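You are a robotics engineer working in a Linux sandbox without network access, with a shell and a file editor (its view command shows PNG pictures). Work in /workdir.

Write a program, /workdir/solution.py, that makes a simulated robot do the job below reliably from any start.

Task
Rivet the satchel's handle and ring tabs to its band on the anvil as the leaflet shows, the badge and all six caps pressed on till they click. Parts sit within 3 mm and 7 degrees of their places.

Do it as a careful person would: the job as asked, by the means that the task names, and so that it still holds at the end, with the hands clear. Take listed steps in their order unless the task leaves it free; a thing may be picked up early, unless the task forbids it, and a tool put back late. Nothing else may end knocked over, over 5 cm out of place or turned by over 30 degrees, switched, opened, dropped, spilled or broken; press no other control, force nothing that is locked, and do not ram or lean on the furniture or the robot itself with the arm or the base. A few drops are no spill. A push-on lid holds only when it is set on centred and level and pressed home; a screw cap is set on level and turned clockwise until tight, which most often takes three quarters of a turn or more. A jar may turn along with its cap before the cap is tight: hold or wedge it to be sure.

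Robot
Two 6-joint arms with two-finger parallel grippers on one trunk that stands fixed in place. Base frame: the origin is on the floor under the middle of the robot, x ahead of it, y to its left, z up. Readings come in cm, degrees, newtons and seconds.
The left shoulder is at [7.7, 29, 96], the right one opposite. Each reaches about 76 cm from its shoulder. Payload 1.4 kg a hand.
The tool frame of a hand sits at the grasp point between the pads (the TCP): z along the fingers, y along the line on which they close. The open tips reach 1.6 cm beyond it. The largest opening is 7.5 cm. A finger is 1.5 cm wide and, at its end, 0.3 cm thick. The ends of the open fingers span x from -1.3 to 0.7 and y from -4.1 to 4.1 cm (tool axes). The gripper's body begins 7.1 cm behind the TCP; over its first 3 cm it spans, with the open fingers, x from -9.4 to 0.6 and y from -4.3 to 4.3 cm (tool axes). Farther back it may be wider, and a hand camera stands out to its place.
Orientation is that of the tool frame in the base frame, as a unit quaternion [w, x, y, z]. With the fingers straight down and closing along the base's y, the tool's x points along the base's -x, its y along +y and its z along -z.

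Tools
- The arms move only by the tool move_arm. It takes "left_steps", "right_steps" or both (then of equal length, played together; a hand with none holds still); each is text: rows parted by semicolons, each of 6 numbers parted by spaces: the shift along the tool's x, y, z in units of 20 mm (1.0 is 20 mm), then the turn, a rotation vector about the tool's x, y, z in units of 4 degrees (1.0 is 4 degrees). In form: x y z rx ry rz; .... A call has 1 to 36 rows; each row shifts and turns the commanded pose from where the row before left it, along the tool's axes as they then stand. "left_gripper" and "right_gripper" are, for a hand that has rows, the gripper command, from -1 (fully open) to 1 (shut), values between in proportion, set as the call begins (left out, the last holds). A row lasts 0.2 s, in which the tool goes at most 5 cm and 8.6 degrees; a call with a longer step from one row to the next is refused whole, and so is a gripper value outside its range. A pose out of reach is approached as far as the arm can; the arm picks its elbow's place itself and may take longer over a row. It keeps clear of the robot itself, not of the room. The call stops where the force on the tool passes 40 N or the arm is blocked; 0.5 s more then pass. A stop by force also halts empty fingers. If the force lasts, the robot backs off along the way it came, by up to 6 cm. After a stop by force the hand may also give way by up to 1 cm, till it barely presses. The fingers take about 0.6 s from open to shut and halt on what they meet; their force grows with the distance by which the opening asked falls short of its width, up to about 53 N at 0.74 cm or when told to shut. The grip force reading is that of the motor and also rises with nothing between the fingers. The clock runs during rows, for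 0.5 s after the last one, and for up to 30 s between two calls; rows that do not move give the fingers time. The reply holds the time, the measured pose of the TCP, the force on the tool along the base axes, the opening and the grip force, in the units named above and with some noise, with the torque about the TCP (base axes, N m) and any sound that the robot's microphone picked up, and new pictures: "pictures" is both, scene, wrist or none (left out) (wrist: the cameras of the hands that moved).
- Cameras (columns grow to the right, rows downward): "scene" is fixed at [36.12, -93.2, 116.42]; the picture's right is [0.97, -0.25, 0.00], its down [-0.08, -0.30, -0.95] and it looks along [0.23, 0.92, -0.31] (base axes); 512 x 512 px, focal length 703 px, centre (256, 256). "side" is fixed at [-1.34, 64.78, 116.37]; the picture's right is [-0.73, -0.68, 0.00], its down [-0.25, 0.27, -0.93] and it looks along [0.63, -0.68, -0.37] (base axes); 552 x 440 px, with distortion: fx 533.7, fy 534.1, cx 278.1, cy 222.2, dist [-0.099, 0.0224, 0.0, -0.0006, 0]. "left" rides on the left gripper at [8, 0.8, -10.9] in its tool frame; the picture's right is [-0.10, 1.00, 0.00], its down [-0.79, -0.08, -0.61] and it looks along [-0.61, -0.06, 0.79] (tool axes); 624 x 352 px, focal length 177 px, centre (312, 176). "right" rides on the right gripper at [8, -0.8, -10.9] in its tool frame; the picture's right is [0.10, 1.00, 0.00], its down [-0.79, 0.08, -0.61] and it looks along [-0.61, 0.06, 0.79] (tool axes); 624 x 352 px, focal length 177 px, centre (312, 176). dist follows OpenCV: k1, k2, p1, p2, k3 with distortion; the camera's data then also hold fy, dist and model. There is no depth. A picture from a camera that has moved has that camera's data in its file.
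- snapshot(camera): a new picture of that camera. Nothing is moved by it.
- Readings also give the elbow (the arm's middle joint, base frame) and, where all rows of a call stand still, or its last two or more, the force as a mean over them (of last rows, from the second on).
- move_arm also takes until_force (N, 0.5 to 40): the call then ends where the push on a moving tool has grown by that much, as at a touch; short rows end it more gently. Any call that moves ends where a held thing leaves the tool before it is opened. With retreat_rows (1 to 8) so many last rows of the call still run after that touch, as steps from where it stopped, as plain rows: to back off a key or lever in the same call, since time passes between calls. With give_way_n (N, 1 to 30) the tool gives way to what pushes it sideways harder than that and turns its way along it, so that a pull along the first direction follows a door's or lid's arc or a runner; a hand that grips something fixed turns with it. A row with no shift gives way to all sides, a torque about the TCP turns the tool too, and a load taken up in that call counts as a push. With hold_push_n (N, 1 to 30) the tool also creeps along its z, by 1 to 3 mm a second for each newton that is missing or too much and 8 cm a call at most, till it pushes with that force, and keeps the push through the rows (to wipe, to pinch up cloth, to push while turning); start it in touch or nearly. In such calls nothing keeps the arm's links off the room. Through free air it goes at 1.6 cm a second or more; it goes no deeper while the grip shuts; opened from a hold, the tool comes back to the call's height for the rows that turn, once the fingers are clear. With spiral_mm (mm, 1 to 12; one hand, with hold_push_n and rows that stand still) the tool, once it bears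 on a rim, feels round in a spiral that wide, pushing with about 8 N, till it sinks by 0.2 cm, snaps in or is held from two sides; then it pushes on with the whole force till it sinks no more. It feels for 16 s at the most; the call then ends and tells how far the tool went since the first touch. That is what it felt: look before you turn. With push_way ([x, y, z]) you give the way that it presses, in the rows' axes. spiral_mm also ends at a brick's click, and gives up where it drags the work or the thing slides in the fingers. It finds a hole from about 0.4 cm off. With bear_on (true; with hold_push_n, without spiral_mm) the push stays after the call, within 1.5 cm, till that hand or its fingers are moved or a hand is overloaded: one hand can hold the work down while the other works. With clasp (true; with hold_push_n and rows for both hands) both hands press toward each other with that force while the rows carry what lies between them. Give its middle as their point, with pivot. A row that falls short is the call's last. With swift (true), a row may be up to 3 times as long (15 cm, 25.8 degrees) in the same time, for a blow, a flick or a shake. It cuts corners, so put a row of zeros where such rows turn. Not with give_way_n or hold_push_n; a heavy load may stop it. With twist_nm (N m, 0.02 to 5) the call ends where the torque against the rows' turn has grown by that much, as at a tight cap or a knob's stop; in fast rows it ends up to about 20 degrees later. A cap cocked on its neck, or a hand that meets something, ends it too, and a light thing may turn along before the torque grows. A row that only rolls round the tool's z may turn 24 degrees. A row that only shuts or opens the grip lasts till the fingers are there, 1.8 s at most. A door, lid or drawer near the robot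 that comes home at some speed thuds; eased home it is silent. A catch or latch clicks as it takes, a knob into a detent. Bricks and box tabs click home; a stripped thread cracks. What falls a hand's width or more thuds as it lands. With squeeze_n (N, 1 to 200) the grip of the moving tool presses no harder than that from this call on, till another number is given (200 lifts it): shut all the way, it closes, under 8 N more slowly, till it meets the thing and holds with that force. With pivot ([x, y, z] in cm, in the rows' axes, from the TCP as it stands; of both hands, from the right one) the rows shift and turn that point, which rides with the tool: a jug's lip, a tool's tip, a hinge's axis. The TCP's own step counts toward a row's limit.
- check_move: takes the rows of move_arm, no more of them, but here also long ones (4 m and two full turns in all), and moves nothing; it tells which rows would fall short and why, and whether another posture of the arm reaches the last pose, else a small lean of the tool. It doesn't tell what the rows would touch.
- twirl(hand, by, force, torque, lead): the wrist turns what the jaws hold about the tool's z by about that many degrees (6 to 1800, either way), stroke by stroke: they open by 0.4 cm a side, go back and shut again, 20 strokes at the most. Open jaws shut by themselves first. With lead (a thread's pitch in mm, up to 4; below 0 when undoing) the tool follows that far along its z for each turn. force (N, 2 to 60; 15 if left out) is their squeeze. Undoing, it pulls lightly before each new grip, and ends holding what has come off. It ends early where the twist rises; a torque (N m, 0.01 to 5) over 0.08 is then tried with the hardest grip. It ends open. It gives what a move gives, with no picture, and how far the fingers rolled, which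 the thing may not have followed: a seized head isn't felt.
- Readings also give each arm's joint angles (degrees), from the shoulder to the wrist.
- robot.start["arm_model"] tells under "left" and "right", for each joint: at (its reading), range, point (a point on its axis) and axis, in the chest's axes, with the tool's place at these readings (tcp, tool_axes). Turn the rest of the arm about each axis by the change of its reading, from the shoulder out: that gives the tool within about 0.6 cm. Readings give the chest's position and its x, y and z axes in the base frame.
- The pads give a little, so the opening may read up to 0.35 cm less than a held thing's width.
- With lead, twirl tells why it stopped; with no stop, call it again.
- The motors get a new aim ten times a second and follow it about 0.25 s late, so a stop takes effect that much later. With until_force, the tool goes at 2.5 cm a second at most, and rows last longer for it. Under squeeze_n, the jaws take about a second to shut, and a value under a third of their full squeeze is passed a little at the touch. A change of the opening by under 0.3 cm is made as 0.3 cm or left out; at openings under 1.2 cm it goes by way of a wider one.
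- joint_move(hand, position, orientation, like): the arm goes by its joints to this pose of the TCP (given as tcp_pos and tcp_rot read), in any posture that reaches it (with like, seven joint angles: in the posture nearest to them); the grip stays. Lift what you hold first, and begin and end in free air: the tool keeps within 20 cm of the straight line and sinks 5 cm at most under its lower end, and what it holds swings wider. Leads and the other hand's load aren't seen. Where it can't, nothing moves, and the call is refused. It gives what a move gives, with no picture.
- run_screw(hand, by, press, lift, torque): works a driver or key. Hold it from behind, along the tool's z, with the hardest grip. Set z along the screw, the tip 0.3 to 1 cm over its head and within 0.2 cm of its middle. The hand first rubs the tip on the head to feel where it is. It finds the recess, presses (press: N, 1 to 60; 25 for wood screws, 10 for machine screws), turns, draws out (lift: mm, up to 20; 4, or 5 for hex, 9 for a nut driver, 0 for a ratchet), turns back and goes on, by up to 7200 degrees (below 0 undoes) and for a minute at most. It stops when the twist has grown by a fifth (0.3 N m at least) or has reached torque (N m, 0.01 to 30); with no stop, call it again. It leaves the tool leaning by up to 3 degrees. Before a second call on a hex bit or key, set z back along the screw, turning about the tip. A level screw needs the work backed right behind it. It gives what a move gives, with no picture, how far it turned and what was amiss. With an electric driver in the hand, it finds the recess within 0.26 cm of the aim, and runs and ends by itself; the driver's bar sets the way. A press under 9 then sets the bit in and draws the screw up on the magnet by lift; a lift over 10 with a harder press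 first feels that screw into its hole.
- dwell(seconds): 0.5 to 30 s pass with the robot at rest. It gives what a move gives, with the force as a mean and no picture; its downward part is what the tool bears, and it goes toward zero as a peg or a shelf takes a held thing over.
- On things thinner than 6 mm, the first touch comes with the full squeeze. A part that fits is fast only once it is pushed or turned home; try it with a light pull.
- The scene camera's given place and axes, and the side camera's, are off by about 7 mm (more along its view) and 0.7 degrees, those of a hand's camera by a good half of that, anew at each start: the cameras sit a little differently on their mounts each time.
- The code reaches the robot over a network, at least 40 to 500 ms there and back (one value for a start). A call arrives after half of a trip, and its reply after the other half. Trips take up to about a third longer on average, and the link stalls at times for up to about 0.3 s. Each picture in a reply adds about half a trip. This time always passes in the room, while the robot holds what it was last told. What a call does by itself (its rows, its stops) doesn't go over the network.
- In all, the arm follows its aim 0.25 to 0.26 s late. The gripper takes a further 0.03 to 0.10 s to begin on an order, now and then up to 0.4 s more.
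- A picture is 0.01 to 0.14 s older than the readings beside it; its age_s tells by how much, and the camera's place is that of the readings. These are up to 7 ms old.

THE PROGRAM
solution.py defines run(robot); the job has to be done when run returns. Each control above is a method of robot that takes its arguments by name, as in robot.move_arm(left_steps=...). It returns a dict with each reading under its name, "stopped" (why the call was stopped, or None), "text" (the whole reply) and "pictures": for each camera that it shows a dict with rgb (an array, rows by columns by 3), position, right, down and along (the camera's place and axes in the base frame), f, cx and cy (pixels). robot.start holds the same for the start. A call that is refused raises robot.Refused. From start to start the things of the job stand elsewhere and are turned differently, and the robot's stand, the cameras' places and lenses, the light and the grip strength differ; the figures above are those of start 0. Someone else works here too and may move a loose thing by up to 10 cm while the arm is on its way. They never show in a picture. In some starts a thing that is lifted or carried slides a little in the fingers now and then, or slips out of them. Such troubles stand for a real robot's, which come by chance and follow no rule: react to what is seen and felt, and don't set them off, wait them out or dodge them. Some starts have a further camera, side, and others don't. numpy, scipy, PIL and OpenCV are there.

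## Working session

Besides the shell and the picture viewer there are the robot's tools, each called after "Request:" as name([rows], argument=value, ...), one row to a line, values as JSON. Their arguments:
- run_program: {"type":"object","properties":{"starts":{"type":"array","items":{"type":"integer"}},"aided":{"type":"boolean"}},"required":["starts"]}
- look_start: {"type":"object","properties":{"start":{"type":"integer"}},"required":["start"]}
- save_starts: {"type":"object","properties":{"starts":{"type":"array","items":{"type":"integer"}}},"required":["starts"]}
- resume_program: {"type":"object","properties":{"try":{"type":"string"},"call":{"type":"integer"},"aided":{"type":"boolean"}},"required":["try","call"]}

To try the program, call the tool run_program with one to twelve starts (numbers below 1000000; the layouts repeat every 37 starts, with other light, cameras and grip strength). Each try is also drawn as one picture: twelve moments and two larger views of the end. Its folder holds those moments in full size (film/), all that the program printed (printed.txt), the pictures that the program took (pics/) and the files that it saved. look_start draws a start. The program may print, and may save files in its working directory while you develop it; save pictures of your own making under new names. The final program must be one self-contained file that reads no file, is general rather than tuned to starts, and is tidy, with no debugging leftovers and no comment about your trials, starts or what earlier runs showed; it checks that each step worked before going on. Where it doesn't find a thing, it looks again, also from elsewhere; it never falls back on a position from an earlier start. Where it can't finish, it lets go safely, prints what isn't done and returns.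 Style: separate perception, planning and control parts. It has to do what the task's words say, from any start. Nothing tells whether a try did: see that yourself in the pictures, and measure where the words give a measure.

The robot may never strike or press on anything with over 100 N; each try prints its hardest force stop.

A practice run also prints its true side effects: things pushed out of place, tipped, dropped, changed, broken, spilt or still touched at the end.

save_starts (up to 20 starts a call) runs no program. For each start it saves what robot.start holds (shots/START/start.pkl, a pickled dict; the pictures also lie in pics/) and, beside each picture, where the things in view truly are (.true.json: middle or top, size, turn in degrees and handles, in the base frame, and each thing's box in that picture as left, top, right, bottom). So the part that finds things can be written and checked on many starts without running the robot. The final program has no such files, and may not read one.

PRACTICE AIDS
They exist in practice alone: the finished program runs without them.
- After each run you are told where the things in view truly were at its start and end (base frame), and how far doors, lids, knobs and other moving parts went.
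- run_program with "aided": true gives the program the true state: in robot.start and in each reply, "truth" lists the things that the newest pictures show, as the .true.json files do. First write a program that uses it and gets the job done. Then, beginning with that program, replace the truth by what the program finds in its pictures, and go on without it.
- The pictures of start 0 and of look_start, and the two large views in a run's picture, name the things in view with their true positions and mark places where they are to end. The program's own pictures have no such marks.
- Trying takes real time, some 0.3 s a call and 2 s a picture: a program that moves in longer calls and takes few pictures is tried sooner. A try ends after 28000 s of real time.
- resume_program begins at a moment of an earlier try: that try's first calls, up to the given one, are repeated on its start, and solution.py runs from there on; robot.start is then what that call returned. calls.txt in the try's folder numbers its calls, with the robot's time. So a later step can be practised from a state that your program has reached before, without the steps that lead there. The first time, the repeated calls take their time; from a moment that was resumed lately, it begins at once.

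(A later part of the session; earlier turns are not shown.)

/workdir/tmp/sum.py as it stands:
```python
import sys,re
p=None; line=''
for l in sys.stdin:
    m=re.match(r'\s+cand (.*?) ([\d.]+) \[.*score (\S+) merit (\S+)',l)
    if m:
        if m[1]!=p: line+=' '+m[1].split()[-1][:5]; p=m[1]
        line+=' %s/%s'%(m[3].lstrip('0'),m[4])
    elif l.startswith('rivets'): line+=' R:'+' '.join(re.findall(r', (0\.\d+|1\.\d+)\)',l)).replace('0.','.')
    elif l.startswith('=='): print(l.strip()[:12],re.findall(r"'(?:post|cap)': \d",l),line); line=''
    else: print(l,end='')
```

```bash
cd /workdir && rm -f tmp/TURN && ls runs | tr '\n' ' ' && cat tmp/stops.py && python3 tmp/stops.py 045 046 047 048 049 050 | cut -c1-260; cat tmp/b1.py tmp/b2.py; cat dev/sum.py
```

```text
003_start8 004_start0 005_start0 006_start0 006_start5 007_start0 008_start5 009_start0 009_start1 009_start14 009_start17 009_start2 009_start22 009_start28 009_start3 009_start35 009_start4 009_start5 009_start8 010_start2 010_start22 010_start4 011_start4 012_start4 013_start4 014_start4 015_start4 016_start4 017_start4 018_start4 019_start4 020_start4 021_start4 022_start4 023_start4 024_start4 025_start4 026_start4 027_start4 028_start4 029_start4 030_start4 031_start4 032_start4 033_start4 034_start3 034_start4 034_start5 035_start4 036_start3 036_start4 036_start5 037_start0 037_start25 037_start3 037_start4 037_start5 037_start6 037_start8 037_start9 038_start3 038_start9 039_start3 039_start9 040_start0 040_start1 040_start13 040_start16 040_start2 040_start25 040_start3 040_start31 040_start4 040_start5 040_start8 040_start9 041_start0 041_start1 042_start0 042_start1 042_start16 042_start2 042_start21 042_start25 042_start3 042_start31 042_start4 042_start5 042_start8 042_start9 043_start0 043_start21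 043_start8 044_start31 045_start10 045_start13 045_start15 045_start3 045_start6 045_start9 046_start37 046_start39 046_start42 046_start45 046_start48 046_start62 046_start65 046_start68 047_start81 047_start82 047_start86 047_start99 048_start51 048_start54 048_start55 048_start56 048_start57 048_start59 049_start119 049_start123 049_start136 049_start76 049_start79 049_start85 050_start60 050_start61 050_start63 050_start64 import glob,re,sys,numpy as np
tot=0; opens=0
for d in sorted(sum([glob.glob('runs/%s_start*'%g) for g in sys.argv[1:]],[])):
    try: T=open(d+'/log.txt').read().split('## ')[1:]
    except: continue
    prev={}
    for i,t in enumerate(T):
        head=t.split('\n')[0]; tot+=1
        m=re.search(r'passed its limit at (\d+)',t)
        w={h:float(x) for h,x in re.findall(r'(\w+)_grip_width: (\S+)',t)}
        g={h:float(x) for h,x in re.findall(r'(\w+)_grasp_force: (\S+)',t)}
        for h in w:
            if h in prev and prev[h][1]>10 and g[h]<3 and w[h]>prev[h][0]: opens+=1
        if m or 'pop' in t or 'thud' in t:
            h=re.search(r'\((\w+) hand\)',t); h=h.group(1) if h else list(w)[0]
            row=re.search(r'stopped in row (\d+)',t)
            print(d[5:],head[:90],h,'row',row and row.group(1),m and m.group(1),'w',prev.get(h),'->',w.get(h),re.findall(r'heard.*',t),re.findall(h+r'_tcp_pos: (.*)',t))
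        for h in w: prev[h]=(w[h],g[h])
print(tot,opens)
045_start10 303 move_arm {}  right row 1 40 w (2.58, 0.0) -> 2.58 [] ['[42.42, -5.86, 78.88]']
045_start3 315 move_arm {'pictures': 'wrist'}  left row 12 40 w (1.68, 29.5) -> 1.68 [] ['[48.28, 7.63, 79.85]']
045_start3 327 move_arm {'pictures': 'wrist'}  left row 2 40 w (1.68, 29.3) -> 1.68 [] ['[48.8, 7.64, 80.56]']
046_start42 391 move_arm {'left_gripper': -0.33333333333333326, 'pictures': 'wrist'}  left row 21 43 w (4.95, 0.0) -> 4.95 [] ['[53.51, 18.31, 77.02]']
046_start42 394 move_arm {'left_gripper': -0.33333333333333326, 'pictures': 'wrist'}  left row 14 45 w (4.95, 0.0) -> 4.95 [] ['[55.22, 17.77, 78.64]']
046_start42 456 move_arm {'left_gripper': -0.33333333333333326, 'pictures': 'wrist'}  left row 18 40 w (4.95, 0.1) -> 4.95 [] ['[48.39, 14.01, 75.86]']
046_start48 505 move_arm {}  left row 3 40 w (1.68, 27.8) -> 1.68 [] ['[46.73, 4.66, 79.34]']
046_start62 493 move_arm {'right_gripper': 0.31199999999999994}  right row 4 40 w (1.68, 27.4) -> 2.58 [] ['[58.22, -2.37, 80.64]']
046_start65 450 move_arm {'pictures': 'wrist'}  right row 3 40 w (1.66, 28.0) -> 1.66 [] ['[51.65, -1.59, 79.72]']
046_start65 453 move_arm {'pictures': 'wrist'}  right row 2 40 w (1.66, 28.5) -> 1.66 [] ['[52.98, -1.44, 80.87]']
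050_start60 373 move_arm {'right_gripper': 0.30933333333333335}  right row 5 40 w (1.69, 26.3) -> 2.58 [] ['[42.63, 4.05, 79.69]']
050_start61 863 move_arm {'squeeze_n': 200, 'right_gripper': -0.17333333333333334}  right row 4 40 w (2.93, 26.9) -> 4.41 ['heard: pop, thud'] ['[38.81, -4.23, 79.87]']
29703 614
exec(open('/workdir/dev/off.py').read())
import sys
run=sys.argv[1]; lo,hi=map(int,sys.argv[2:4])
S=[load(f) for f in sorted(glob.glob('/workdir/runs/%s/v/*.pkl'%run)) if lo<=int(f[-8:-4])<=hi]
V=[s['v'] for s in S]; sc=S[-1]['sc']
for b in sc.bodies():
    if b.shape is BADGE: sc.forget(b)
_f=fit_fallen_badge; C=[]
def fit_fallen_badge(b,v,bl):
    m=_f(b,v,bl); print('   ',b.place,'tilt %.0f'%tilt_of(b.pose),'%.2f'%m); C.append((m,b)); return m
for k in sorted({min(k,len(V)) for k in (3,6,9,len(V))}):
    plan=Plan(V[:k],sc.bench,[sc.anvil,*sc.placed])
    t=_time.time(); b=find_large(plan,BADGE,LARGE_PARTS[BADGE][1],sc)
    print(k,b and (b.place,tilt_of(b.pose),heading(b.pose[:3,0])),'%.1fs'%(_time.time()-t))
C.sort(key=lambda c:-c[0]); D=[]
for m,b in C:
    if all(norm(b.place-o.place)>1.5 for o in D): D.append(b)
out(tile([draw(v,[Body(OUTLINED_BADGE,b.pose)],4,40) for b in D[:1] for v in (best_views(V,b.middle,[],4)*4)[:4]],4))
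exec(open('/workdir/dev/off.py').read())
ims=[]
for a in sys.argv[1:]:
    r,n=a.split(':'); S=load('/workdir/runs/%s/v/%04d.pkl'%(r,int(n))); ims.append(label(S['v'].raw.copy(),a))
out(tile(ims,2))
import sys,glob,re,collections
for d in sorted(glob.glob('/workdir/runs/%s_start*'%sys.argv[1]),key=lambda d:int(d.split('start')[1])):
    try: L=open(d+'/dev.txt').read().split('\n')
    except Exception: print(d,'no log'); continue
    done=[l for l in L if l.startswith('STEP DONE')]
    dabs=' '.join(l.split()[1][0]+l.split()[-1] for l in L if 'DABS' in l)
    snaps=' '.join(('' if 'HELD' in l else 'tip')+l.split()[1][0]+('' if l.split()[2]=='True' else 'NO')+l.split()[3] for l in L if l.strip().startswith('SNAP'))
    print('==',d.split('_')[1],'steps',len(done),done[-1][done[-1].index('call'):] if done else '','| relays',sum(l.startswith('RELAY') for l in L),'lost',sum(l.startswith('LOST') for l in L),'refused',sum('  refused' in l for l in L),'| dabs',dabs,'| snaps',snaps)
    T=[l[8:].replace(' is not where it should be',' astray').replace(' call ','@')[:60] for l in L if l.startswith('TROUBLE')]
    if T: print('   ','; '.join(T))
    for l in L:
        if l.startswith(('Stopped','TRAVEL')) or 'Error' in l: print('   ',l[:200])
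```

```bash
cd /workdir && cat src/10_geometry.py | sed -n 1,110p && cat src/21_shapes.py | sed -n 1,110p
```

```text
"""Rivets a satchel's handle and ring tabs to its band on the anvil.

The file has four parts: geometry, perception, planning and control; the job at the end ties
them together. Lengths are in cm, angles in degrees, and poses are 4 x 4 matrices.
"""
import collections
import contextlib
import functools
import heapq
import itertools

import cv2
import numpy as np
from scipy.linalg import block_diag
from scipy.spatial import ConvexHull
from scipy.spatial.transform import Rotation


class Trouble(Exception):
    """A step did not work, but may when it is tried again."""


# =============================================================================================
# Geometry
# =============================================================================================

X, Y, Z = np.eye(3)


def norm(v):
    return np.linalg.norm(v, axis=-1)


def dot(a, b):
    return np.sum(a * b, -1)


def unit(v):
    return v / np.maximum(norm(v), 1e-12)[..., None]


def wrap(angle, period=360.0):
    return (angle + period / 2) % period - period / 2


def heading(v):
    return np.degrees(np.arctan2(v[1], v[0]))


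def angle_between(a, b):
    return np.degrees(np.arctan2(norm(np.cross(a, b)), np.dot(a, b)))


def pose(place=(0, 0, 0), turn=(0, 0, 0)):
    """The pose with this origin and this rotation vector."""
    matrix = np.eye(4)
    matrix[:3, :3] = cv2.Rodrigues(np.radians(np.asarray(turn, float)))[0]
    matrix[:3, 3] = place
    return matrix


def frame(place, x, y, z):
    matrix = np.eye(4)
    matrix[:3] = np.column_stack([x, y, z, place])
    return matrix


def inverse(matrix):
    result = np.eye(4)
    result[:3, :3] = matrix[:3, :3].T
    result[:3, 3] = -matrix[:3, 3] @ matrix[:3, :3]
    return result


def apply(matrix, points):
    return np.asarray(points) @ matrix[:3, :3].T + matrix[:3, 3]


def turn_of(matrix):
    return Rotation.from_matrix(matrix[..., :3, :3]).as_rotvec(degrees=True)


def tilt_of(matrix):
    return angle_between(matrix[:3, 2], Z)


def shifted(matrix, shift):
    return pose(shift) @ matrix


def nudged(matrix, twist):
    """The pose shifted by twist[:3] and turned about its own origin by twist[3:], in outer axes."""
    result = pose(turn=twist[3:]) @ matrix
    result[:3, 3] = matrix[:3, 3] + twist[:3]
    return result


def twist_between(start, end):
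    """The twist that nudges start to end."""
    return np.r_[end[:3, 3] - start[:3, 3], turn_of(end @ inverse(start))]


def levelled(matrix, like):
    """The pose with the height and the tilt of another."""
    return nudged(like, twist_between(like, matrix) * [1, 1, 0, 0, 0, 1])


def pointing(place, yaw, tilt=0.0, lean=0.0):
    """A tool pose with the fingers down, tilted towards the heading yaw and leaning sideways."""
    return pose(place, yaw * Z) @ pose(turn=-lean * X) @ pose(turn=(180 - tilt) * Y)


# A look names a channel, whether it is high (1), low (-1) or just different (0) inside an
# outline, and whether stitches run beside that.
Look = collections.namedtuple("Look", "channel sign stitched", defaults=[False])
LIGHT, DARK, GOLD, RED, ANY = Look("grey", 1), Look("grey", -1), Look("brass", 1), Look("red", 1), Look("rgb", 0)
BROWN, TAN = Look("grey", -1, True), Look("red", 1, True)


class Piece:
    """A convex piece of a shape; one with no look only hides things."""

    def __init__(self, corners, look=None, solid=True):
        self.corners, self.look = np.array(corners, float), look
        self.planes = np.unique(ConvexHull(self.corners).equations.round(6), axis=0) if solid else None

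    def crossed(self, origin, points, margin):
        """How far along each sight line (1 is at the point) it enters the piece; inf if never."""
        gap = -(self.planes[:, :3] @ origin + self.planes[:, 3] - margin)
        rate = (points - origin) @ self.planes[:, :3].T
        share = gap / np.where(abs(rate) < 1e-9, 1e-9, rate)
        enter = np.where(rate <= -1e-9, share, 0).max(1)
        return np.where(enter < np.where(rate > -1e-9, share, np.inf).min(1), enter, np.inf)


def prism(outline, *levels):
    return np.vstack([np.c_[outline, np.full(len(outline), level)] for level in levels])


def circle(radius, x=0.0, y=0.0, count=16):
    angles = np.arange(count) * 2 * np.pi / count
    return np.c_[np.cos(angles), np.sin(angles)] * radius + [x, y]


def rectangle(half_length, half_width, corner=0.0):
    signs = np.array([(1, 1), (-1, 1), (-1, -1), (1, -1)])
    centres = signs * [half_length - corner, half_width - corner]
    return np.vstack([circle(corner, *centre, count=16 if corner else 1) for centre in centres])


def turned(*profile):
    """The corners of a round piece, from (radius, height) pairs."""
    return np.vstack([prism(circle(radius), level) for radius, level in profile])


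def outer_frame(view, body):
    return view.fingers @ body.pose if body.holder is view.eye else body.pose


def hidden(view, points, blockers, margin=0.0):
    """Which of the points lie behind one of the bodies."""
    result, origin = np.zeros(len(points), bool), view.camera[:3, 3]
    for blocker in blockers:
        if blocker.holder in (None, view.eye):
            result |= blocker.shape.hides(outer_frame(view, blocker), origin, points, margin)
    return result


def outline_samples(view, body, blockers=(), spacing=2.0):
    """Yields each look with the visible points of its outlines, their pixels and outward normals."""
    placed = outer_frame(view, body)
    to_camera = inverse(view.camera) @ placed
    origin = inverse(to_camera)[:3, 3]
    margin = 1.0 / view.scale(placed[:3, 3])
    blockers = [blocker for blocker in blockers if blocker is not body]
    for piece in body.shape.pieces:
        corners = np.maximum(piece.corners, (-np.inf, -np.inf, body.sunk))
        seen = apply(to_camera, corners)
        if piece.look is None or seen[:, 2].min() < 1.5:
            continue
        order = hull(view.pixels(seen))
        corners, seen = corners[order], seen[order]
        sides = np.roll(view.pixels(seen), -1, 0) - view.pixels(seen)
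        lengths = np.maximum(norm(sides), 1e-6)
        count = int(np.clip(lengths.sum() / spacing, 10, 700))
        run = (np.arange(count) + 0.5) / count * lengths.sum()
        side = np.searchsorted(np.cumsum(lengths), run)
        after = (side + 1) % len(corners)
        share = 1 - (np.cumsum(lengths)[side] - run) / lengths[side]
        share = share * seen[side, 2] / (share * seen[side, 2] + (1 - share) * seen[after, 2])
        points = corners[side] + share[:, None] * (corners[after] - corners[side])
        normals = unit(sides[side])[:, ::-1] * [1, -1]
        pixels = view.pixels(apply(to_camera, points))
        keep = np.all([sample(view.clear, pixels + step * normals, cv2.INTER_NEAREST) for step in (-2, 2)], 0)
        if piece.look == GOLD and norm(placed[:3, 3] - view.fingers[:3, 3]) < 6:
            hand = Body(gripper(round(view.opening, 1), False), view.fingers)
            beside = (pixels + step * normals for step in (-0.5, 1.8))
            depths = apply(to_camera, points)[:, 2:] + 0.3
            keep = ~np.any([hidden(view, view.camera[:3, 3] + view.rays(spots) * depths, [hand], 0.03)
                            for spots in beside], 0)
        for other in body.shape.solids:
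            if other is not piece and keep.any():
                if other.look == piece.look and piece.planes is not None:
                    keep &= np.isinf(other.crossed(origin, points, 0.5 * margin))
                else:
                    keep &= other.crossed(origin, points, -0.02) > 0.995
        if keep.any():
            nearer = points + 0.4 * unit(origin - points)
            keep &= ~hidden(view, apply(placed, nearer), blockers, min(margin, 0.12))
        if keep.any():
            yield piece.look, points[keep], pixels[keep], normals[keep]


def contrast(look, inside, outside):
    """How strongly pairs of samples of a channel show an outline with this look."""
    return np.maximum(look.sign * (inside - outside), 0) if look.sign else norm(inside - outside) / np.sqrt(3)


def trace(view, body, reach=2.0, blockers=(), noise=0.6):
    """Finds the body's outlines within about reach pixels of where its pose puts them."""
```

```bash
cd /workdir && for r in 045_start10 046_start48 046_start62 049_start79 050_start60 046_start65 045_start3; do echo "=== $r"; awk '/PLAN the badge/{f=1} f{print; n++} n>26{exit}' runs/$r/dev.txt | cut -c1-190 | grep -v "in hand\|seen \[.*\] T\|at grasp"; done
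```

```text
=== 045_start10
=== 046_start48
=== 046_start62
=== 049_start79
=== 050_start60
=== 046_start65
=== 045_start3
```

```bash
cd /workdir && for r in 045_start10 046_start48 046_start62 049_start79 050_start60 046_start65 045_start3; do echo "=== $r"; awk '/PLAN.*badge/{f=1} f{print; n++} n>24{exit}' runs/$r/dev.txt | cut -c1-170 | grep -v "in hand\|at grasp\|cand"; done; echo; grep -h "PLAN badge" runs/04[5-9]*/dev.txt runs/050*/dev.txt | sed 's/.*\] \(left\|right\)/\1/' | cut -c1-80
```

```text
=== 045_start10
PLAN badge at 0.0 cm from  badge [ 35.8 -13.1  75.4]->[42.6 -6.  77.2] right cost 2.4 tilt 5->5 az 98->90 at [0.3 0.  0.1]
 seen [ 0.01 -0.04 -0.   -0.   -0.   -0.2 ] [0.96] None
  belies 28 0.96
 shut w 1.68 of 1.76 []
  belies 24 0.96
   dab [-0.06 -0.03 -0.09] seen [-0.04  0.01 -0.03  0.03  0.08 -0.01] h 77.40 [ 0.6 -0.2  3.7]
   levelled [ 0.01 -0.04  0.05] None
   dab [ 0.06  0.03 -0.13] seen [ 0.07  0.03 -0.12 -0.35 -0.12 -0.05] h 77.34 [0.2 0.8 3.8]
  DABS badge right 1
 RESULT badge at 0.0 cm from  q 0.43 [-0.18 -0.02  0.62  7.48 22.15 19.33] None call 310
PLAN badge at 0.0 cm from  badge [42.2 -6.2 77.8]->[42.6 -6.  77.2] left cost 6.3 tilt 35->40 az -69->-90 at [-0.3  0.   0.5]
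 seen [-1.06 -1.03  0.    0.    0.    3.17] [0.24, 0.35, 0.29, 0.33] None
  belies 17 0.35
TROUBLE a badge is not where it should be call 313
ANVIL [42.56 -6.03 74.  ] 89.8 call 327 cpu 96 mem ['181384', '160704']
=== 046_start48
PLAN badge at 0.0 cm from  badge [40.4 -0.8 75.4]->[46.8  4.6 77.2] left cost 2.6 tilt 15->15 az -95->-90 at [-0.3  0.   0.3]
 seen [ 0.05  0.   -0.    0.    0.   -0.5 ] [1.0] None
  belies 25 1.00
 shut w 1.68 of 1.76 []
  belies 22 1.00
   dab [-0.14 -0.   -0.18] seen [-0.11 -0.02 -0.12 -0.04  0.24  0.29] h 77.24 [-0.3  0.1  2.4]
   levelled [0.01 0.12 0.11] None
   dab [ 0.17 -0.04 -0.04] seen [ 0.18 -0.03  0.    0.25 -0.33  0.17] h 77.36 [-1.2  0.4  2.3]
   dab [ 0.07 -0.11  0.02] seen [ 0.08 -0.14  0.01 -0.54 -0.5   0.04] h 77.40 [ 0.9 -0.4  3.2]
   dab [ 0.04 -0.02 -0.02] seen [ 0.05  0.01 -0.   -0.1  -0.18 -0.06] h 77.37 [ 1.1 -0.5  3.1]
   dab [-0.05 -0.06  0.02] seen [-0.05 -0.07  0.01 -0.42 -0.35 -0.11] h 77.40 [-1.2  0.2  2.3]
   dab [ 0.    0.07 -0.02] seen [ 0.01  0.03  0.   -0.35 -0.21 -0.04] h 77.37 [-0.2 -0.1  3.4]
   dab [ 0.03 -0.03 -0.01] seen [ 0.06 -0.01  0.   -0.32 -0.29  0.  ] h 77.37 [ 0.7 -0.2  3.1]
=== 046_start62
PLAN badge at 0.0 cm from  badge [48.4 -2.4 75.4]->[57.6 -3.3 77.2] right cost 3.5 tilt 35->35 az 39->45 at [0.3 0.  0.5]
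 seen [-0.05 -0.07 -0.   -0.    0.   -0.1 ] [1.0] T [48.4, -1.7, 75.6] y-141 t0
  belies 21 1.00
 shut w 1.68 of 1.76 []
  belies 17 1.00
   dab [-0.11 -0.01 -0.14] seen [-0.02 -0.01 -0.02  0.22 -0.17  0.08] h 77.32 [-1.3 -0.5  2.9]
   levelled [-0.06 -0.07  0.04] T-est [ 0.13  0.9  -0.04] t0/0
   dab [ 0.09 -0.   -0.15] seen [ 0.07  0.02 -0.11  0.1  -0.02  0.09] h 77.26 [-1.4 -0.9  2.6]
  DABS badge right 1
 RESULT badge at 0.0 cm from  q 0.43 [  0.38  -0.49   0.99 -17.98 -18.83   1.32] T [64.8, -6.5, 74.4] y159 t19 call 502
TROUBLE a badge is not where it should be call 502
ANVIL [57.59 -3.27 74.  ] 44.6 call 511 cpu 100 mem ['180912', '163784']
STOCK handle(43.5,6.6,74.0) ring tab(64.2,-9.3,74.0) ring tab(56.1,8.3,74.0) cap(40.8,-7.4,74.0) cap(57.0,-28.0,74.0) cap(53.8,-20.6,73.9) cap(32.8,-4.2,74.1) cap(50.1,-3
PLAN badge at 0.0 cm from  badge [33.   2.7 74. ]->[57.6 -3.3 77.2] right cost 3.5 tilt 35->35 az 143->45 at [-0.3  0.   0.5]
 seen [ 0.76  0.81 -0.    0.   -0.   22.34] [0.16, 0.5, 0.4, 0.25] None
  belies 22 0.45
=== 049_start79
PLAN badge at 0.0 cm from  badge [47.2 -1.  75.4]->[57.2  3.8 77.2] left cost 4.2 tilt 35->35 az 9->0 at [ 0.  -0.5  0.7]
 seen [ 0.06 -0.02  0.   -0.   -0.    0.05] [1.0] None
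  belies 33 1.00
 shut w 0.00 of 3.92 ['stopped in row 3 (left hand): the held thing left the tool; the commanded pose is now the measured one']
TROUBLE a badge is not where it should be call 442
=== 050_start60
PLAN badge at 0.0 cm from  badge [26.7  4.7 75.4]->[42.2  3.3 77.2] right cost 0.4 tilt 20->20 az 69->90 at [0.5 0.  0.5]
 seen [-0.03  0.06 -0.   -0.   -0.    0.75] [0.92] None
  belies 26 0.92
 shut w 1.69 of 1.76 []
  belies 23 1.00
   dab [-0.13 -0.03 -0.17] seen [-0.07 -0.05 -0.13 -0.06  0.17  0.04] h 77.29 [0.8 1.  3.2]
   levelled [ 0.01 -0.13  0.1 ] None
   dab [ 0.18  0.09 -0.01] seen [ 0.23  0.04  0.02 -0.65 -0.23 -0.19] h 77.44 [1.2 0.3 2.8]
    tried [ 0.23  0.08 -0.01]
   dab [-0.04  0.07 -0.16] seen [-0.03  0.09 -0.13  0.09 -0.03 -0.08] h 77.28 [1.  0.7 3. ]
  DABS badge right [ 0.    0.07 -0.14] 2
 RESULT badge at 0.0 cm from  q 0.31 [-0.1  -0.17  0.72 15.93 13.44 18.86] None call 380
TROUBLE a badge is not where it should be call 380
=== 046_start65
PLAN badge at 0.0 cm from  badge [ 43.4 -10.7  75.4]->[52.2 -1.3 77.2] right cost 3.7 tilt 35->35 az 91->90 at [0.3 0.  0.5]
 seen [-0.04  0.   -0.   -0.   -0.    0.35] [0.95] None
  belies 20 0.95
 shut w 1.66 of 1.76 []
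  belies 15 0.93
   dab [-0.23  0.02 -0.1 ] seen [-0.17 -0.   -0.01 -0.35  0.24  0.03] h 77.33 [-0.6 -0.4  2.7]
   levelled [ 0.01 -0.07  0.03] None
   dab [0.21 0.   0.03] seen [ 0.24 -0.02  0.03 -0.54 -0.49  0.  ] h 77.43 [1.5 0.3 3.2]
   dab [ 0.02 -0.01 -0.  ] seen [ 0.02  0.01  0.03 -0.29 -0.21  0.12] h 77.40 [0.8 0.3 2.5]
   dab [-0.02  0.14  0.01] seen [ 0.    0.13  0.03 -0.14 -0.02  0.06] h 77.39 [-0.9 -0.2  2.4]
   dab [ 0.02 -0.01  0.04] seen [ 0.    0.02  0.03  0.14 -0.38  0.04] h 77.42 [1.6 0.9 2.8]
   dab [0.05 0.05 0.02] seen [ 0.04  0.08  0.04 -0.08 -0.17 -0.08] h 77.40 [-0.8 -0.   2.6]
   dab [-0.09  0.16  0.03] seen [-0.07  0.17  0.04  0.01  0.03  0.19] h 77.40 [-1.3 -0.5  2.1]
=== 045_start3
PLAN badge at 0.0 cm from  badge [36.   1.1 75.4]->[46.5  9.1 77.2] left cost 2.4 tilt 5->5 az -90->-90 at [-0.3  0.   0.1]
 seen [ 0.01 -0.06  0.    0.   -0.    0.26] [1.0] None
  belies 27 1.00
 shut w 1.68 of 1.76 []
  belies 25 1.00
   dab [-0.09 -0.13 -0.18] seen [-0.06 -0.04 -0.15  0.12  0.41 -0.  ] h 77.26 [-1.3  0.6  1.9]
   levelled [0.01 0.1  0.13] None
   dab [ 0.06 -0.04 -0.04] seen [ 0.06  0.01 -0.03  0.36  0.35 -0.3 ] h 77.39 [-0.8  0.6  2.6]
   dab [ 0.02 -0.03 -0.03] seen [ 0.01 -0.04 -0.03 -0.    0.04 -0.11] h 77.39 [ 0.6 -0.8  4. ]
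   dab [ 0.81 -0.18  1.  ] seen [ 0.92 -0.15  1.    0.22 -1.81 -0.09] h 78.41 [ 0.1 -0.9 -0.3] stopped in row 12 (left hand): the force on the tool passed its limit at 40
   dab [ 0.03 -0.08 -0.07] seen [ 0.05 -0.13  0.02 -0.59 -0.02 -0.1 ] h 77.39 [-0.2 -0.3  2.6]
   levelled [0.   0.02 0.02] None
   dab [-0.07 -0.08 -0.01] seen [-0.06 -0.09  0.01  0.16 -0.23 -0.05] h 77.40 [-0.9  0.2  2.4]

right cost 2.4 tilt 5->5 az 98->90 at [0.3 0.  0.1]
left cost 6.3 tilt 35->40 az -69->-90 at [-0.3  0.   0.5]
left cost 5.2 tilt 25->25 az 75->-90 at [0.3 0.  0.4]
left cost 2.5 tilt 15->15 az -69->-90 at [-0.3  0.   0.3]
left cost 2.4 tilt 5->5 az -90->-90 at [-0.3  0.   0.1]
left cost 2.4 tilt 5->5 az -90->-90 at [-0.3  0.   0.1]
left cost 2.8 tilt 10->5 az -87->-90 at [-0.3  0.   0.1]
left cost 4.0 tilt 15->15 az 99->-90 at [0.3 0.  0.3]
left cost 2.5 tilt 0->0 az -62->-90 at [-0.3  0.   0.1]
left cost 2.4 tilt 10->10 az 64->-90 at [0.3 0.  0.2]
right cost 3.9 tilt 35->35 az 56->90 at [0.3 0.  0.5]
left cost 2.4 tilt 5->5 az -121->-90 at [-0.3  0.   0.1]
left cost 2.4 tilt 5->5 az -120->-90 at [-0.3  0.   0.1]
left cost 2.4 tilt 5->5 az -120->-90 at [-0.3  0.   0.1]
left cost 2.4 tilt 5->5 az -57->-90 at [-0.3  0.   0.1]
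left cost 2.6 tilt 15->15 az -95->-90 at [-0.3  0.   0.3]
left cost 2.6 tilt 15->15 az -96->-90 at [-0.3  0.   0.3]
left cost 7.5 tilt 15->15 az -87->-90 at [-0.3  0.   0.3]
left cost 3.9 tilt 25->25 az -101->-90 at [-0.3  0.   0.4]
right cost 3.3 tilt 30->30 az 16->90 at [0.3 0.  0.4]
right cost 3.3 tilt 30->30 az 15->90 at [0.3 0.  0.4]
left cost 6.1 tilt 32->15 az 0->0 at [ 0.  -0.3  0.3]
right cost 3.5 tilt 35->35 az 39->45 at [0.3 0.  0.5]
right cost 3.5 tilt 35->35 az 143->45 at [-0.3  0.   0.5]
right cost 3.7 tilt 35->35 az 142->45 at [-0.3  0.   0.5]
right cost 3.6 tilt 35->35 az 141->45 at [-0.3  0.   0.5]
right cost 3.5 tilt 35->35 az 134->45 at [-0.3  0.   0.5]
right cost 3.5 tilt 35->35 az 133->45 at [-0.3  0.   0.5]
right cost 3.5 tilt 35->35 az 135->45 at [-0.3  0.   0.5]
right cost 3.7 tilt 35->35 az 91->90 at [0.3 0.  0.5]
left cost 1.0 tilt 10->10 az 70->90 at [-0.2  0.   0.4]
left cost 0.6 tilt 5->5 az -57->-89 at [-0.2  0.   0.3]
left cost 0.8 tilt 25->25 az -80->-90 at [-0.5  0.   0.6]
left cost 0.1 tilt 10->10 az -77->-90 at [-0.4  0.   0.4]
left cost 0.3 tilt 20->20 az -94->-91 at [-0.5  0.   0.5]
right cost 0.3 tilt 20->20 az 86->89 at [0.5 0.  0.5]
right cost 0.1 tilt 10->10 az 85->90 at [0.4 0.  0.4]
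left cost 0.0 tilt 5->5 az -89->-90 at [-0.2  0.   0.3]
right cost 0.5 tilt 25->25 az 87->90 at [0.5 0.  0.6]
left cost 0.0 tilt 5->5 az -57->-90 at [-0.2  0.   0.3]
left cost 0.0 tilt 10->10 az -93->-90 at [-0.4  0.   0.4]
right cost 1.1 tilt 35->35 az 38->45 at [0.5 0.  0.7]
right cost 1.2 tilt 35->35 az 45->45 at [0.5 0.  0.7]
right cost 1.2 tilt 35->35 az 44->45 at [0.5 0.  0.7]
right cost 1.2 tilt 35->35 az 44->45 at [0.5 0.  0.7]
right cost 1.2 tilt 35->35 az 45->45 at [0.5 0.  0.7]
right cost 1.2 tilt 35->35 az 45->45 at [0.5 0.  0.7]
right cost 1.2 tilt 35->35 az 45->45 at [0.5 0.  0.7]
right cost 1.2 tilt 35->35 az 44->45 at [0.5 0.  0.7]
left cost 0.0 tilt 5->5 az -120->-90 at [-0.2  0.   0.3]
left cost 4.2 tilt 35->35 az 9->0 at [ 0.  -0.5  0.7]
left cost 0.2 tilt 15->15 az -96->-90 at [-0.5  0.   0.5]
right cost 0.9 tilt 30->30 az 84->90 at [0.5 0.  0.6]
right cost 0.4 tilt 20->20 az 69->90 at [0.5 0.  0.5]
left cost 0.0 tilt 5->5 az -69->-90 at [-0.2  0.   0.3]
left cost 0.1 tilt 10->10 az -82->-90 at [-0.4  0.   0.4]
right cost 3.1 tilt 45->45 az 81->90 at [0.4 0.  0.8]
```

```bash
cd /workdir && grep -n "def resting" -A6 src/*.py && sed -n 110,177p src/10_geometry.py && sed -n 110,202p src/21_shapes.py && cat dev/off.py dev/sub.py
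```

```text
src/21_shapes.py:187:def resting(shape, turn):
src/21_shapes.py-188-    """The pose at which a shape that is turned like this has its middle over the origin and touches its level."""
src/21_shapes.py-189-    corners = apply(turn, shape.outermost)
src/21_shapes.py-190-    return shifted(turn, -np.r_[apply(turn, shape.middle)[:2], corners[:, 2].min()])
src/21_shapes.py-191-
src/21_shapes.py-192-
src/21_shapes.py-193-def holes(places, radius, level, look):
    return pose(place, yaw * Z) @ pose(turn=-lean * X) @ pose(turn=(180 - tilt) * Y)


class Kinematics:
    """The joints of one arm, as its readings describe them."""

    LIMITS = np.array([[-148, 173], [-88, 118], [14, 175], [-88, 88], [2, 178], [-118, 118]])
    SHOULDER, UPPER_ARM, FOREARM, WRIST, FLANGE = 2.0, 26.4, (24.5, 6.0), 7.4, (4.4, 16.63)
    LEDGE = (9.5, -10.3)  # the x and z of its edge, from the arm's base

    def __init__(self, hand, chest):
        self.sign = 1 if hand == "right" else -1
        self.base = np.asarray(chest) + [6.0, -30.0 * self.sign, 0]

    def chain(self, joints):
        """The tool's pose, and each joint's axis and a point on it."""
        links = [((0, 0, 0), self.sign * Z, 0), (self.SHOULDER * X, Y, 0),
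                 (self.UPPER_ARM * Z, Y, 90), ((self.FOREARM[0], 0, self.FOREARM[1]), Y, 90),
                 (-self.WRIST * Z, -self.sign * X, 90), ((0, 0, 0), -self.sign * Z, 0)]
        link, axes, points = pose(self.base), [], []
        for (offset, axis, zero), angle in zip(links, joints):
            link = link @ pose(offset, axis * (angle - zero))
            axes.append(link[:3, :3] @ axis)
            points.append(link[:3, 3])
        tool = link @ pose((-self.FLANGE[0], 0, -self.FLANGE[1]), 180 * Y)
        return tool, np.array(axes), np.array(points)

    def tool(self, joints):
        return self.chain(joints)[0]

    def joints(self, tool):
        """The joint angles for one or many tool poses; with the arm stretched out if too far."""
        x, _, z, place = np.moveaxis(tool[..., :3, :], -1, 0)
        wrist = place - self.FLANGE[0] * x - self.FLANGE[1] * z - self.base
        swing = np.arctan2(wrist[..., 1], wrist[..., 0])
        out = np.stack([np.cos(swing), np.sin(swing), 0 * swing], -1)
        pitch = np.arctan2(dot(z, out), z[..., 2]) % (2 * np.pi)
        lean = np.arcsin(np.clip(z[..., 1] * out[..., 0] - z[..., 0] * out[..., 1], -1, 1))
        back = np.cos(pitch)[..., None] * out - np.sin(pitch)[..., None] * Z
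        roll = np.arctan2(dot(np.cross(back, x), z), dot(back, x))
        u = dot(wrist, out) - self.SHOULDER - self.WRIST * np.sin(pitch)
        v = wrist[..., 2] - self.WRIST * np.cos(pitch)
        a, b = self.UPPER_ARM, np.hypot(*self.FOREARM)
        bend = np.arccos(np.clip((u * u + v * v - a * a - b * b) / (2 * a * b), -1, 1))
        lift = np.arctan2(u, v) - np.arctan2(b * np.sin(bend), a + b * np.cos(bend))
        elbow = bend + np.arctan2(self.FOREARM[1], self.FOREARM[0])
        return np.degrees(np.stack([self.sign * swing, lift, elbow, pitch - lift - elbow,
                                    np.pi / 2 - self.sign * lean, self.sign * roll], -1))

    def margins(self, joints):
        """How far each joint is from its limits."""
        return np.minimum(joints - self.LIMITS[:, 0], self.LIMITS[:, 1] - joints)

    def trunk_gap(self, tool):
        """How far the camera, the gripper and the fingers are from the ledge at the trunk's front."""
        balls = np.array([(8.8, -0.8 * self.sign, -12.2, 1), (-4.2, 0, -8.3, 1), (-1, 0, -1.4, 1)])
        beyond = balls @ tool[..., [0, 2], :].swapaxes(-1, -2) - self.base[[0, 2]] - self.LEDGE
        return np.min(norm(np.maximum(beyond, 0)) + np.minimum(beyond.max(-1), 0) - [2, 8.3, 3.6], -1)

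    def loads(self, joints):
        """The torque of the arm's own weight on each joint, in N m."""
        tool, axes, points = self.chain(joints)
        masses = np.array([0, 1.2, 1.0, 0.45, 0.4, 0.7])
        centres = np.array([points[0], points[1:3].mean(0), points[2:4].mean(0), points[3],
                            points[4], points[4] + 7 * tool[:3, 2]])
        beyond = np.triu(np.ones((6, 6))) * masses
        levers = beyond @ centres - beyond.sum(1)[:, None] * points
        return 0.0981 * (axes[:, 1] * levers[:, 0] - axes[:, 0] * levers[:, 1])
    """Finds the body's outlines within about reach pixels of where its pose puts them."""
    steps = np.arange(-np.ceil(reach + 2.5), np.ceil(reach + 2.5) + 0.1, 0.5)
    found = [(np.zeros((0, 3)), np.zeros((0, 2)), np.zeros((0, 2)), np.zeros(0))]
    for look, points, pixels, normals in outline_samples(view, body, blockers):
        spots = pixels[:, None] + steps[:, None] * normals[:, None]
        sideways = normals[:, None, ::-1] * [0.7, -0.7]
        profile = sum(view.values(look.channel, spots + k * sideways, look.stitched) for k in (-1, 0, 1)) / 3
        change = contrast(look, profile[:, :-3], profile[:, 3:])
        offsets = (steps[:-3] + steps[3:]) / 2
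        peak = np.argmax(change * np.exp(-0.5 * (offsets / reach) ** 2) * (abs(offsets) <= reach + 0.5), 1)
        near = abs(offsets - offsets[peak, None]) <= 1.6
        strength = np.max(change * near, 1) + 1e-6
        weight = np.maximum(change - 0.5 * strength[:, None], 0) * near + 1e-9
        shift = weight @ offsets / weight.sum(1)
        found.append((points, normals, pixels + shift[:, None] * normals,
                      np.where(strength > 0.04, noise * np.hypot(1, 0.08 / strength), np.inf)))
    return Sighting(view, body, *map(np.concatenate, zip(*found)))


def match_of(sightings):
    """The share of the outlines that was found where the body's pose puts them."""
    return sum(sighting.hits().sum() for sighting in sightings) / max(sum(len(s.points) for s in sightings), 8)


def belies(view, body, blockers, enough):
    """Whether a view should show enough points of the body's outlines, and most are not there."""
    sighting = trace(view, body, 1.5, blockers)
    print('  belies', len(sighting.points), '%.2f' % match_of([sighting]))  #D
    return len(sighting.points) > enough and match_of([sighting]) < 0.4


def least_match(sightings, body):
    """As match_of, but of the outlines that fix the body along its x or its y, whichever do worse."""
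    weights = np.vstack([(sighting.linearise()[2][:, :3] @ body.pose[:3, :2]) ** 2 for sighting in sightings])
    hits = np.concatenate([sighting.hits() for sighting in sightings])
    return np.min(hits @ weights / np.maximum(weights.sum(0), 1e-9))


def edge_points(corners, spacing=0.3):
    """Points along the edges of a convex piece."""
    solid = ConvexHull(corners)
    points = [corners[solid.vertices]]
    for face, (triangle, neighbours) in enumerate(zip(solid.simplices, solid.neighbors)):
        for opposite, other in enumerate(neighbours):
            if face < other and solid.equations[face, :3] @ solid.equations[other, :3] < 0.999:
                start, end = corners[np.delete(triangle, opposite)]
                points.append(np.linspace(start, end, int(norm(end - start) / spacing) + 2)[1:-1])
    points = np.vstack(points)
    return points[np.unique((points / (0.7 * spacing)).round(), axis=0, return_index=True)[1]]


class Shape:
    """The convex pieces of a kind of thing, in its own frame."""

    def __init__(self, name, pieces):
        self.name, self.pieces = name, pieces
        self.solids = [piece for piece in pieces if piece.planes is not None]
        self.corners = np.vstack([piece.corners for piece in pieces])
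        self.outermost = self.corners[ConvexHull(self.corners).vertices]
        self.middle = (self.corners.min(0) + self.corners.max(0)) / 2
        self.radius = norm(self.corners - self.middle).max()
        self.edges = np.vstack([edge_points(piece.corners) for piece in self.solids])

    def hides(self, placed, origin, points, margin):
        """Which of the points lie behind the shape at this pose, as seen from the origin."""
        start, ends = apply(inverse(placed), origin), apply(inverse(placed), points)
        if norm(np.cross(unit(ends - start), self.middle - start)).min() > self.radius + margin:
            return np.zeros(len(points), bool)
        return np.any([piece.crossed(start, ends, margin) < 1 for piece in self.solids], 0)

    def distance(self, points):
        """Roughly how far the nearest of the points is from the shape; below zero inside it."""
        points = points[np.all((points > self.corners.min(0) - 1.5) & (points < self.corners.max(0) + 1.5), 1)]
        return min((points @ piece.planes[:, :3].T + piece.planes[:, 3]).max(1).min(initial=1.5)
                   for piece in self.solids)


def resting(shape, turn):
    """The pose at which a shape that is turned like this has its middle over the origin and touches its level."""
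    corners = apply(turn, shape.outermost)
    return shifted(turn, -np.r_[apply(turn, shape.middle)[:2], corners[:, 2].min()])


def holes(places, radius, level, look):
    return [Piece(prism(circle(radius, x), level), look, solid=False) for x in places]


def tube(path, radii, look):
    """A bent tube along a path in the x-z plane."""
    normals = unit(np.gradient(path, axis=0, edge_order=2)) @ [[0, 0, 1], [-1, 0, 0]]
    rings = [(x, 0, z) + circle(radius, count=12) @ [Y, normal]
             for (x, z), normal, radius in zip(path, normals, radii)]
    return [Piece(np.vstack(pair), look) for pair in zip(rings, rings[1:])]
import sys; sys.path.insert(0,'/workdir/dev')
from util import *
for f in sorted(glob.glob('/workdir/src/*.py')): exec(compile(open(f).read(),f,'exec'))
def getviews(run):
    L=loadlog(run); st=L[0][2]; eyes={h:Eye(h,st) for h in('left','right')}
    V=[View(eyes[h],o) for n,k,o in L[1:] for h in o.get('pictures',{}) if h in eyes]
    return L,eyes,V
def truth(k):
    T={}
    for f in glob.glob('/workdir/shots/%d/pics/*.true.json'%(k%37)):
        for t in json.load(open(f))['things']: T[(t['name'],tuple(t['centre']))]=t
    return list(T.values())
def rect(v,T,ea,eb,res,ch=None):
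    A,B=np.meshgrid(np.arange(ea[0],ea[1],res)+res/2,np.arange(eb[1],eb[0],-res)-res/2)
    uv=v.project(apply(T,np.dstack([A,B,0*A])))
    return sample(v.raw if ch is None else channel(v.raw/v.white,ch),uv,cv2.INTER_CUBIC),sample(v.clear,uv,cv2.INTER_NEAREST)
S9=[0,1,2,3,4,5,8,14,17,22,28,35]
def draw(v,bodies,s=3,box=None,blockers=(),found=True,reach=2):
    im=zoom(v.raw,s).copy(); U=[]
    for b in bodies:
        for look,P,uv,n in outline_samples(v,b,blockers):
            U.append(uv)
            for p in uv: cv2.circle(im,tuple(((p+.5)*s-.5).round().astype(int)),0 if s<6 else 1,(255,0,0),-1)
    if box is not None:
        if np.isscalar(box):
            c=np.vstack(U).mean(0) if U else v.project(outer_frame(v,bodies[0])[:3,3]); c=np.clip(c,box,[624-box,352-box]); box=(c[0]-box,c[1]-box,c[0]+box,c[1]+box)
        x0,y0,x1,y1=[int(a)*s for a in box]; im=im[y0:y1,x0:x1]
    return im
def calib(V):
    eyes=list({v.eye:0 for v in V})
    marks,S=calibrate_on_spots(V); A=Body(ANVIL,Plan(V,.25,(22,-36),(72,42)).search(*PATTERNS[ANVIL])[0][1],(1,1,.0,0,0,2))
    for r in (4,3): adjust([trace(v,A,r) for v in V],[A],tolerance=r/2)
    for r in (3,2,1.5,1.5):
        T=[trace(v,A,r,noise=1) for v in V]; adjust(S+T,[A]+marks,V,eyes,tolerance=r/3)
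    return A,marks,S,T
def facing(v,o,ext,res,ch=None):
    d=unit(o-v.camera[:3,3]); a=unit(np.cross(d,Z)); b=np.cross(a,d)
    return rect(v,frame(o,a,b,-d),(-ext,ext),(-ext,ext),res,ch)[0]
def nearest(V,p,k):
    return sorted([v for v in V if v.shows(p+np.array([[1,1,0],[-1,-1,0],[1,-1,1],[-1,1,1]])*.7).all()],key=lambda v:-v.scale(p))[:k]
def loadC(k):
    C=pickle.load(open('/workdir/tmp/C.pkl','rb'))[k]; L,eyes,V=getviews('/workdir/runs/010_start%d'%k)
    for h in eyes: eyes[h].errors=C['errors'][h]; eyes[h].grip=C['grip'][h]
    for v,s in zip(V,C['slack']): v.slack=s; v.update()
    return eyes,V,Body(ANVIL,C['anvil'],(1,1,0,0,0,2))
def tr(k,name): return [t for t in truth(k) if name in t['name']]
def blend(V,F,ea,eb,res,power=6,top=None):
    A,B=np.meshgrid(np.arange(ea[0],ea[1],res)+res/2,np.arange(eb[1],eb[0],-res)-res/2); P=apply(F,np.dstack([A,B,0*A])); tot=wt=0
    for v in V:
        uv=v.project(P); d=v.camera[:3,3]-P; w=sample(cv2.erode(v.clear,np.ones((5,5))),uv,cv2.INTER_NEAREST)*(v.scale(P)/10*np.clip(unit(d)@F[:3,2],0,1))**power*(((P-v.camera[:3,3])@v.camera[:3,2])>2)
        tot=tot+w[...,None]*sample(v.raw,uv,cv2.INTER_CUBIC)/v.white; wt=wt+w
    return tot/np.maximum(wt,1e-12)[...,None]
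def ticks(im,ea,eb,res):
    im=np.ascontiguousarray(im)
    for a in range(int(np.ceil(ea[0])),int(ea[1])+1):
        x=int((a-ea[0])/res); cv2.line(im,(x,0),(x,6 if a%5 else 14),(255,255,0))
    for b in range(int(np.ceil(eb[0])),int(eb[1])+1):
        y=int((eb[1]-b)/res); cv2.line(im,(0,y),(6 if b else 14,y),(255,255,0))
    return im
SHAPES={s.name:s for s in (ANVIL,STRIP,BAND,RACK,HANDLE,TAB,BADGE,STAND,POST,CAP,BLOCK)}
def loadB(k):
    eyes,V,A=loadC(k); C=pickle.load(open('/workdir/tmp/C.pkl','rb'))[k]
    return eyes,V,[Body(SHAPES[n],p,s) for n,p,s in C['bodies']]
def infront(v,b,sc=5): return b.shape.radius>5 or (v.shows(b.place) and v.scale(b.place)>sc and (b.place-v.camera[:3,3])@v.camera[:3,2]>3)
exec(open('/workdir/dev/harness.py').read())
print=_b.print
exec(open('/workdir/dev/dbg.py').read())
print=_b.print
def sub(f,a,b):
    f='/workdir/src/'+[x for x in __import__('os').listdir('/workdir/src') if x.startswith(f)][0]
    s=open(f).read(); assert s.count(a)==1,(f,a,s.count(a)); open(f,'w').write(s.replace(a,b))
```

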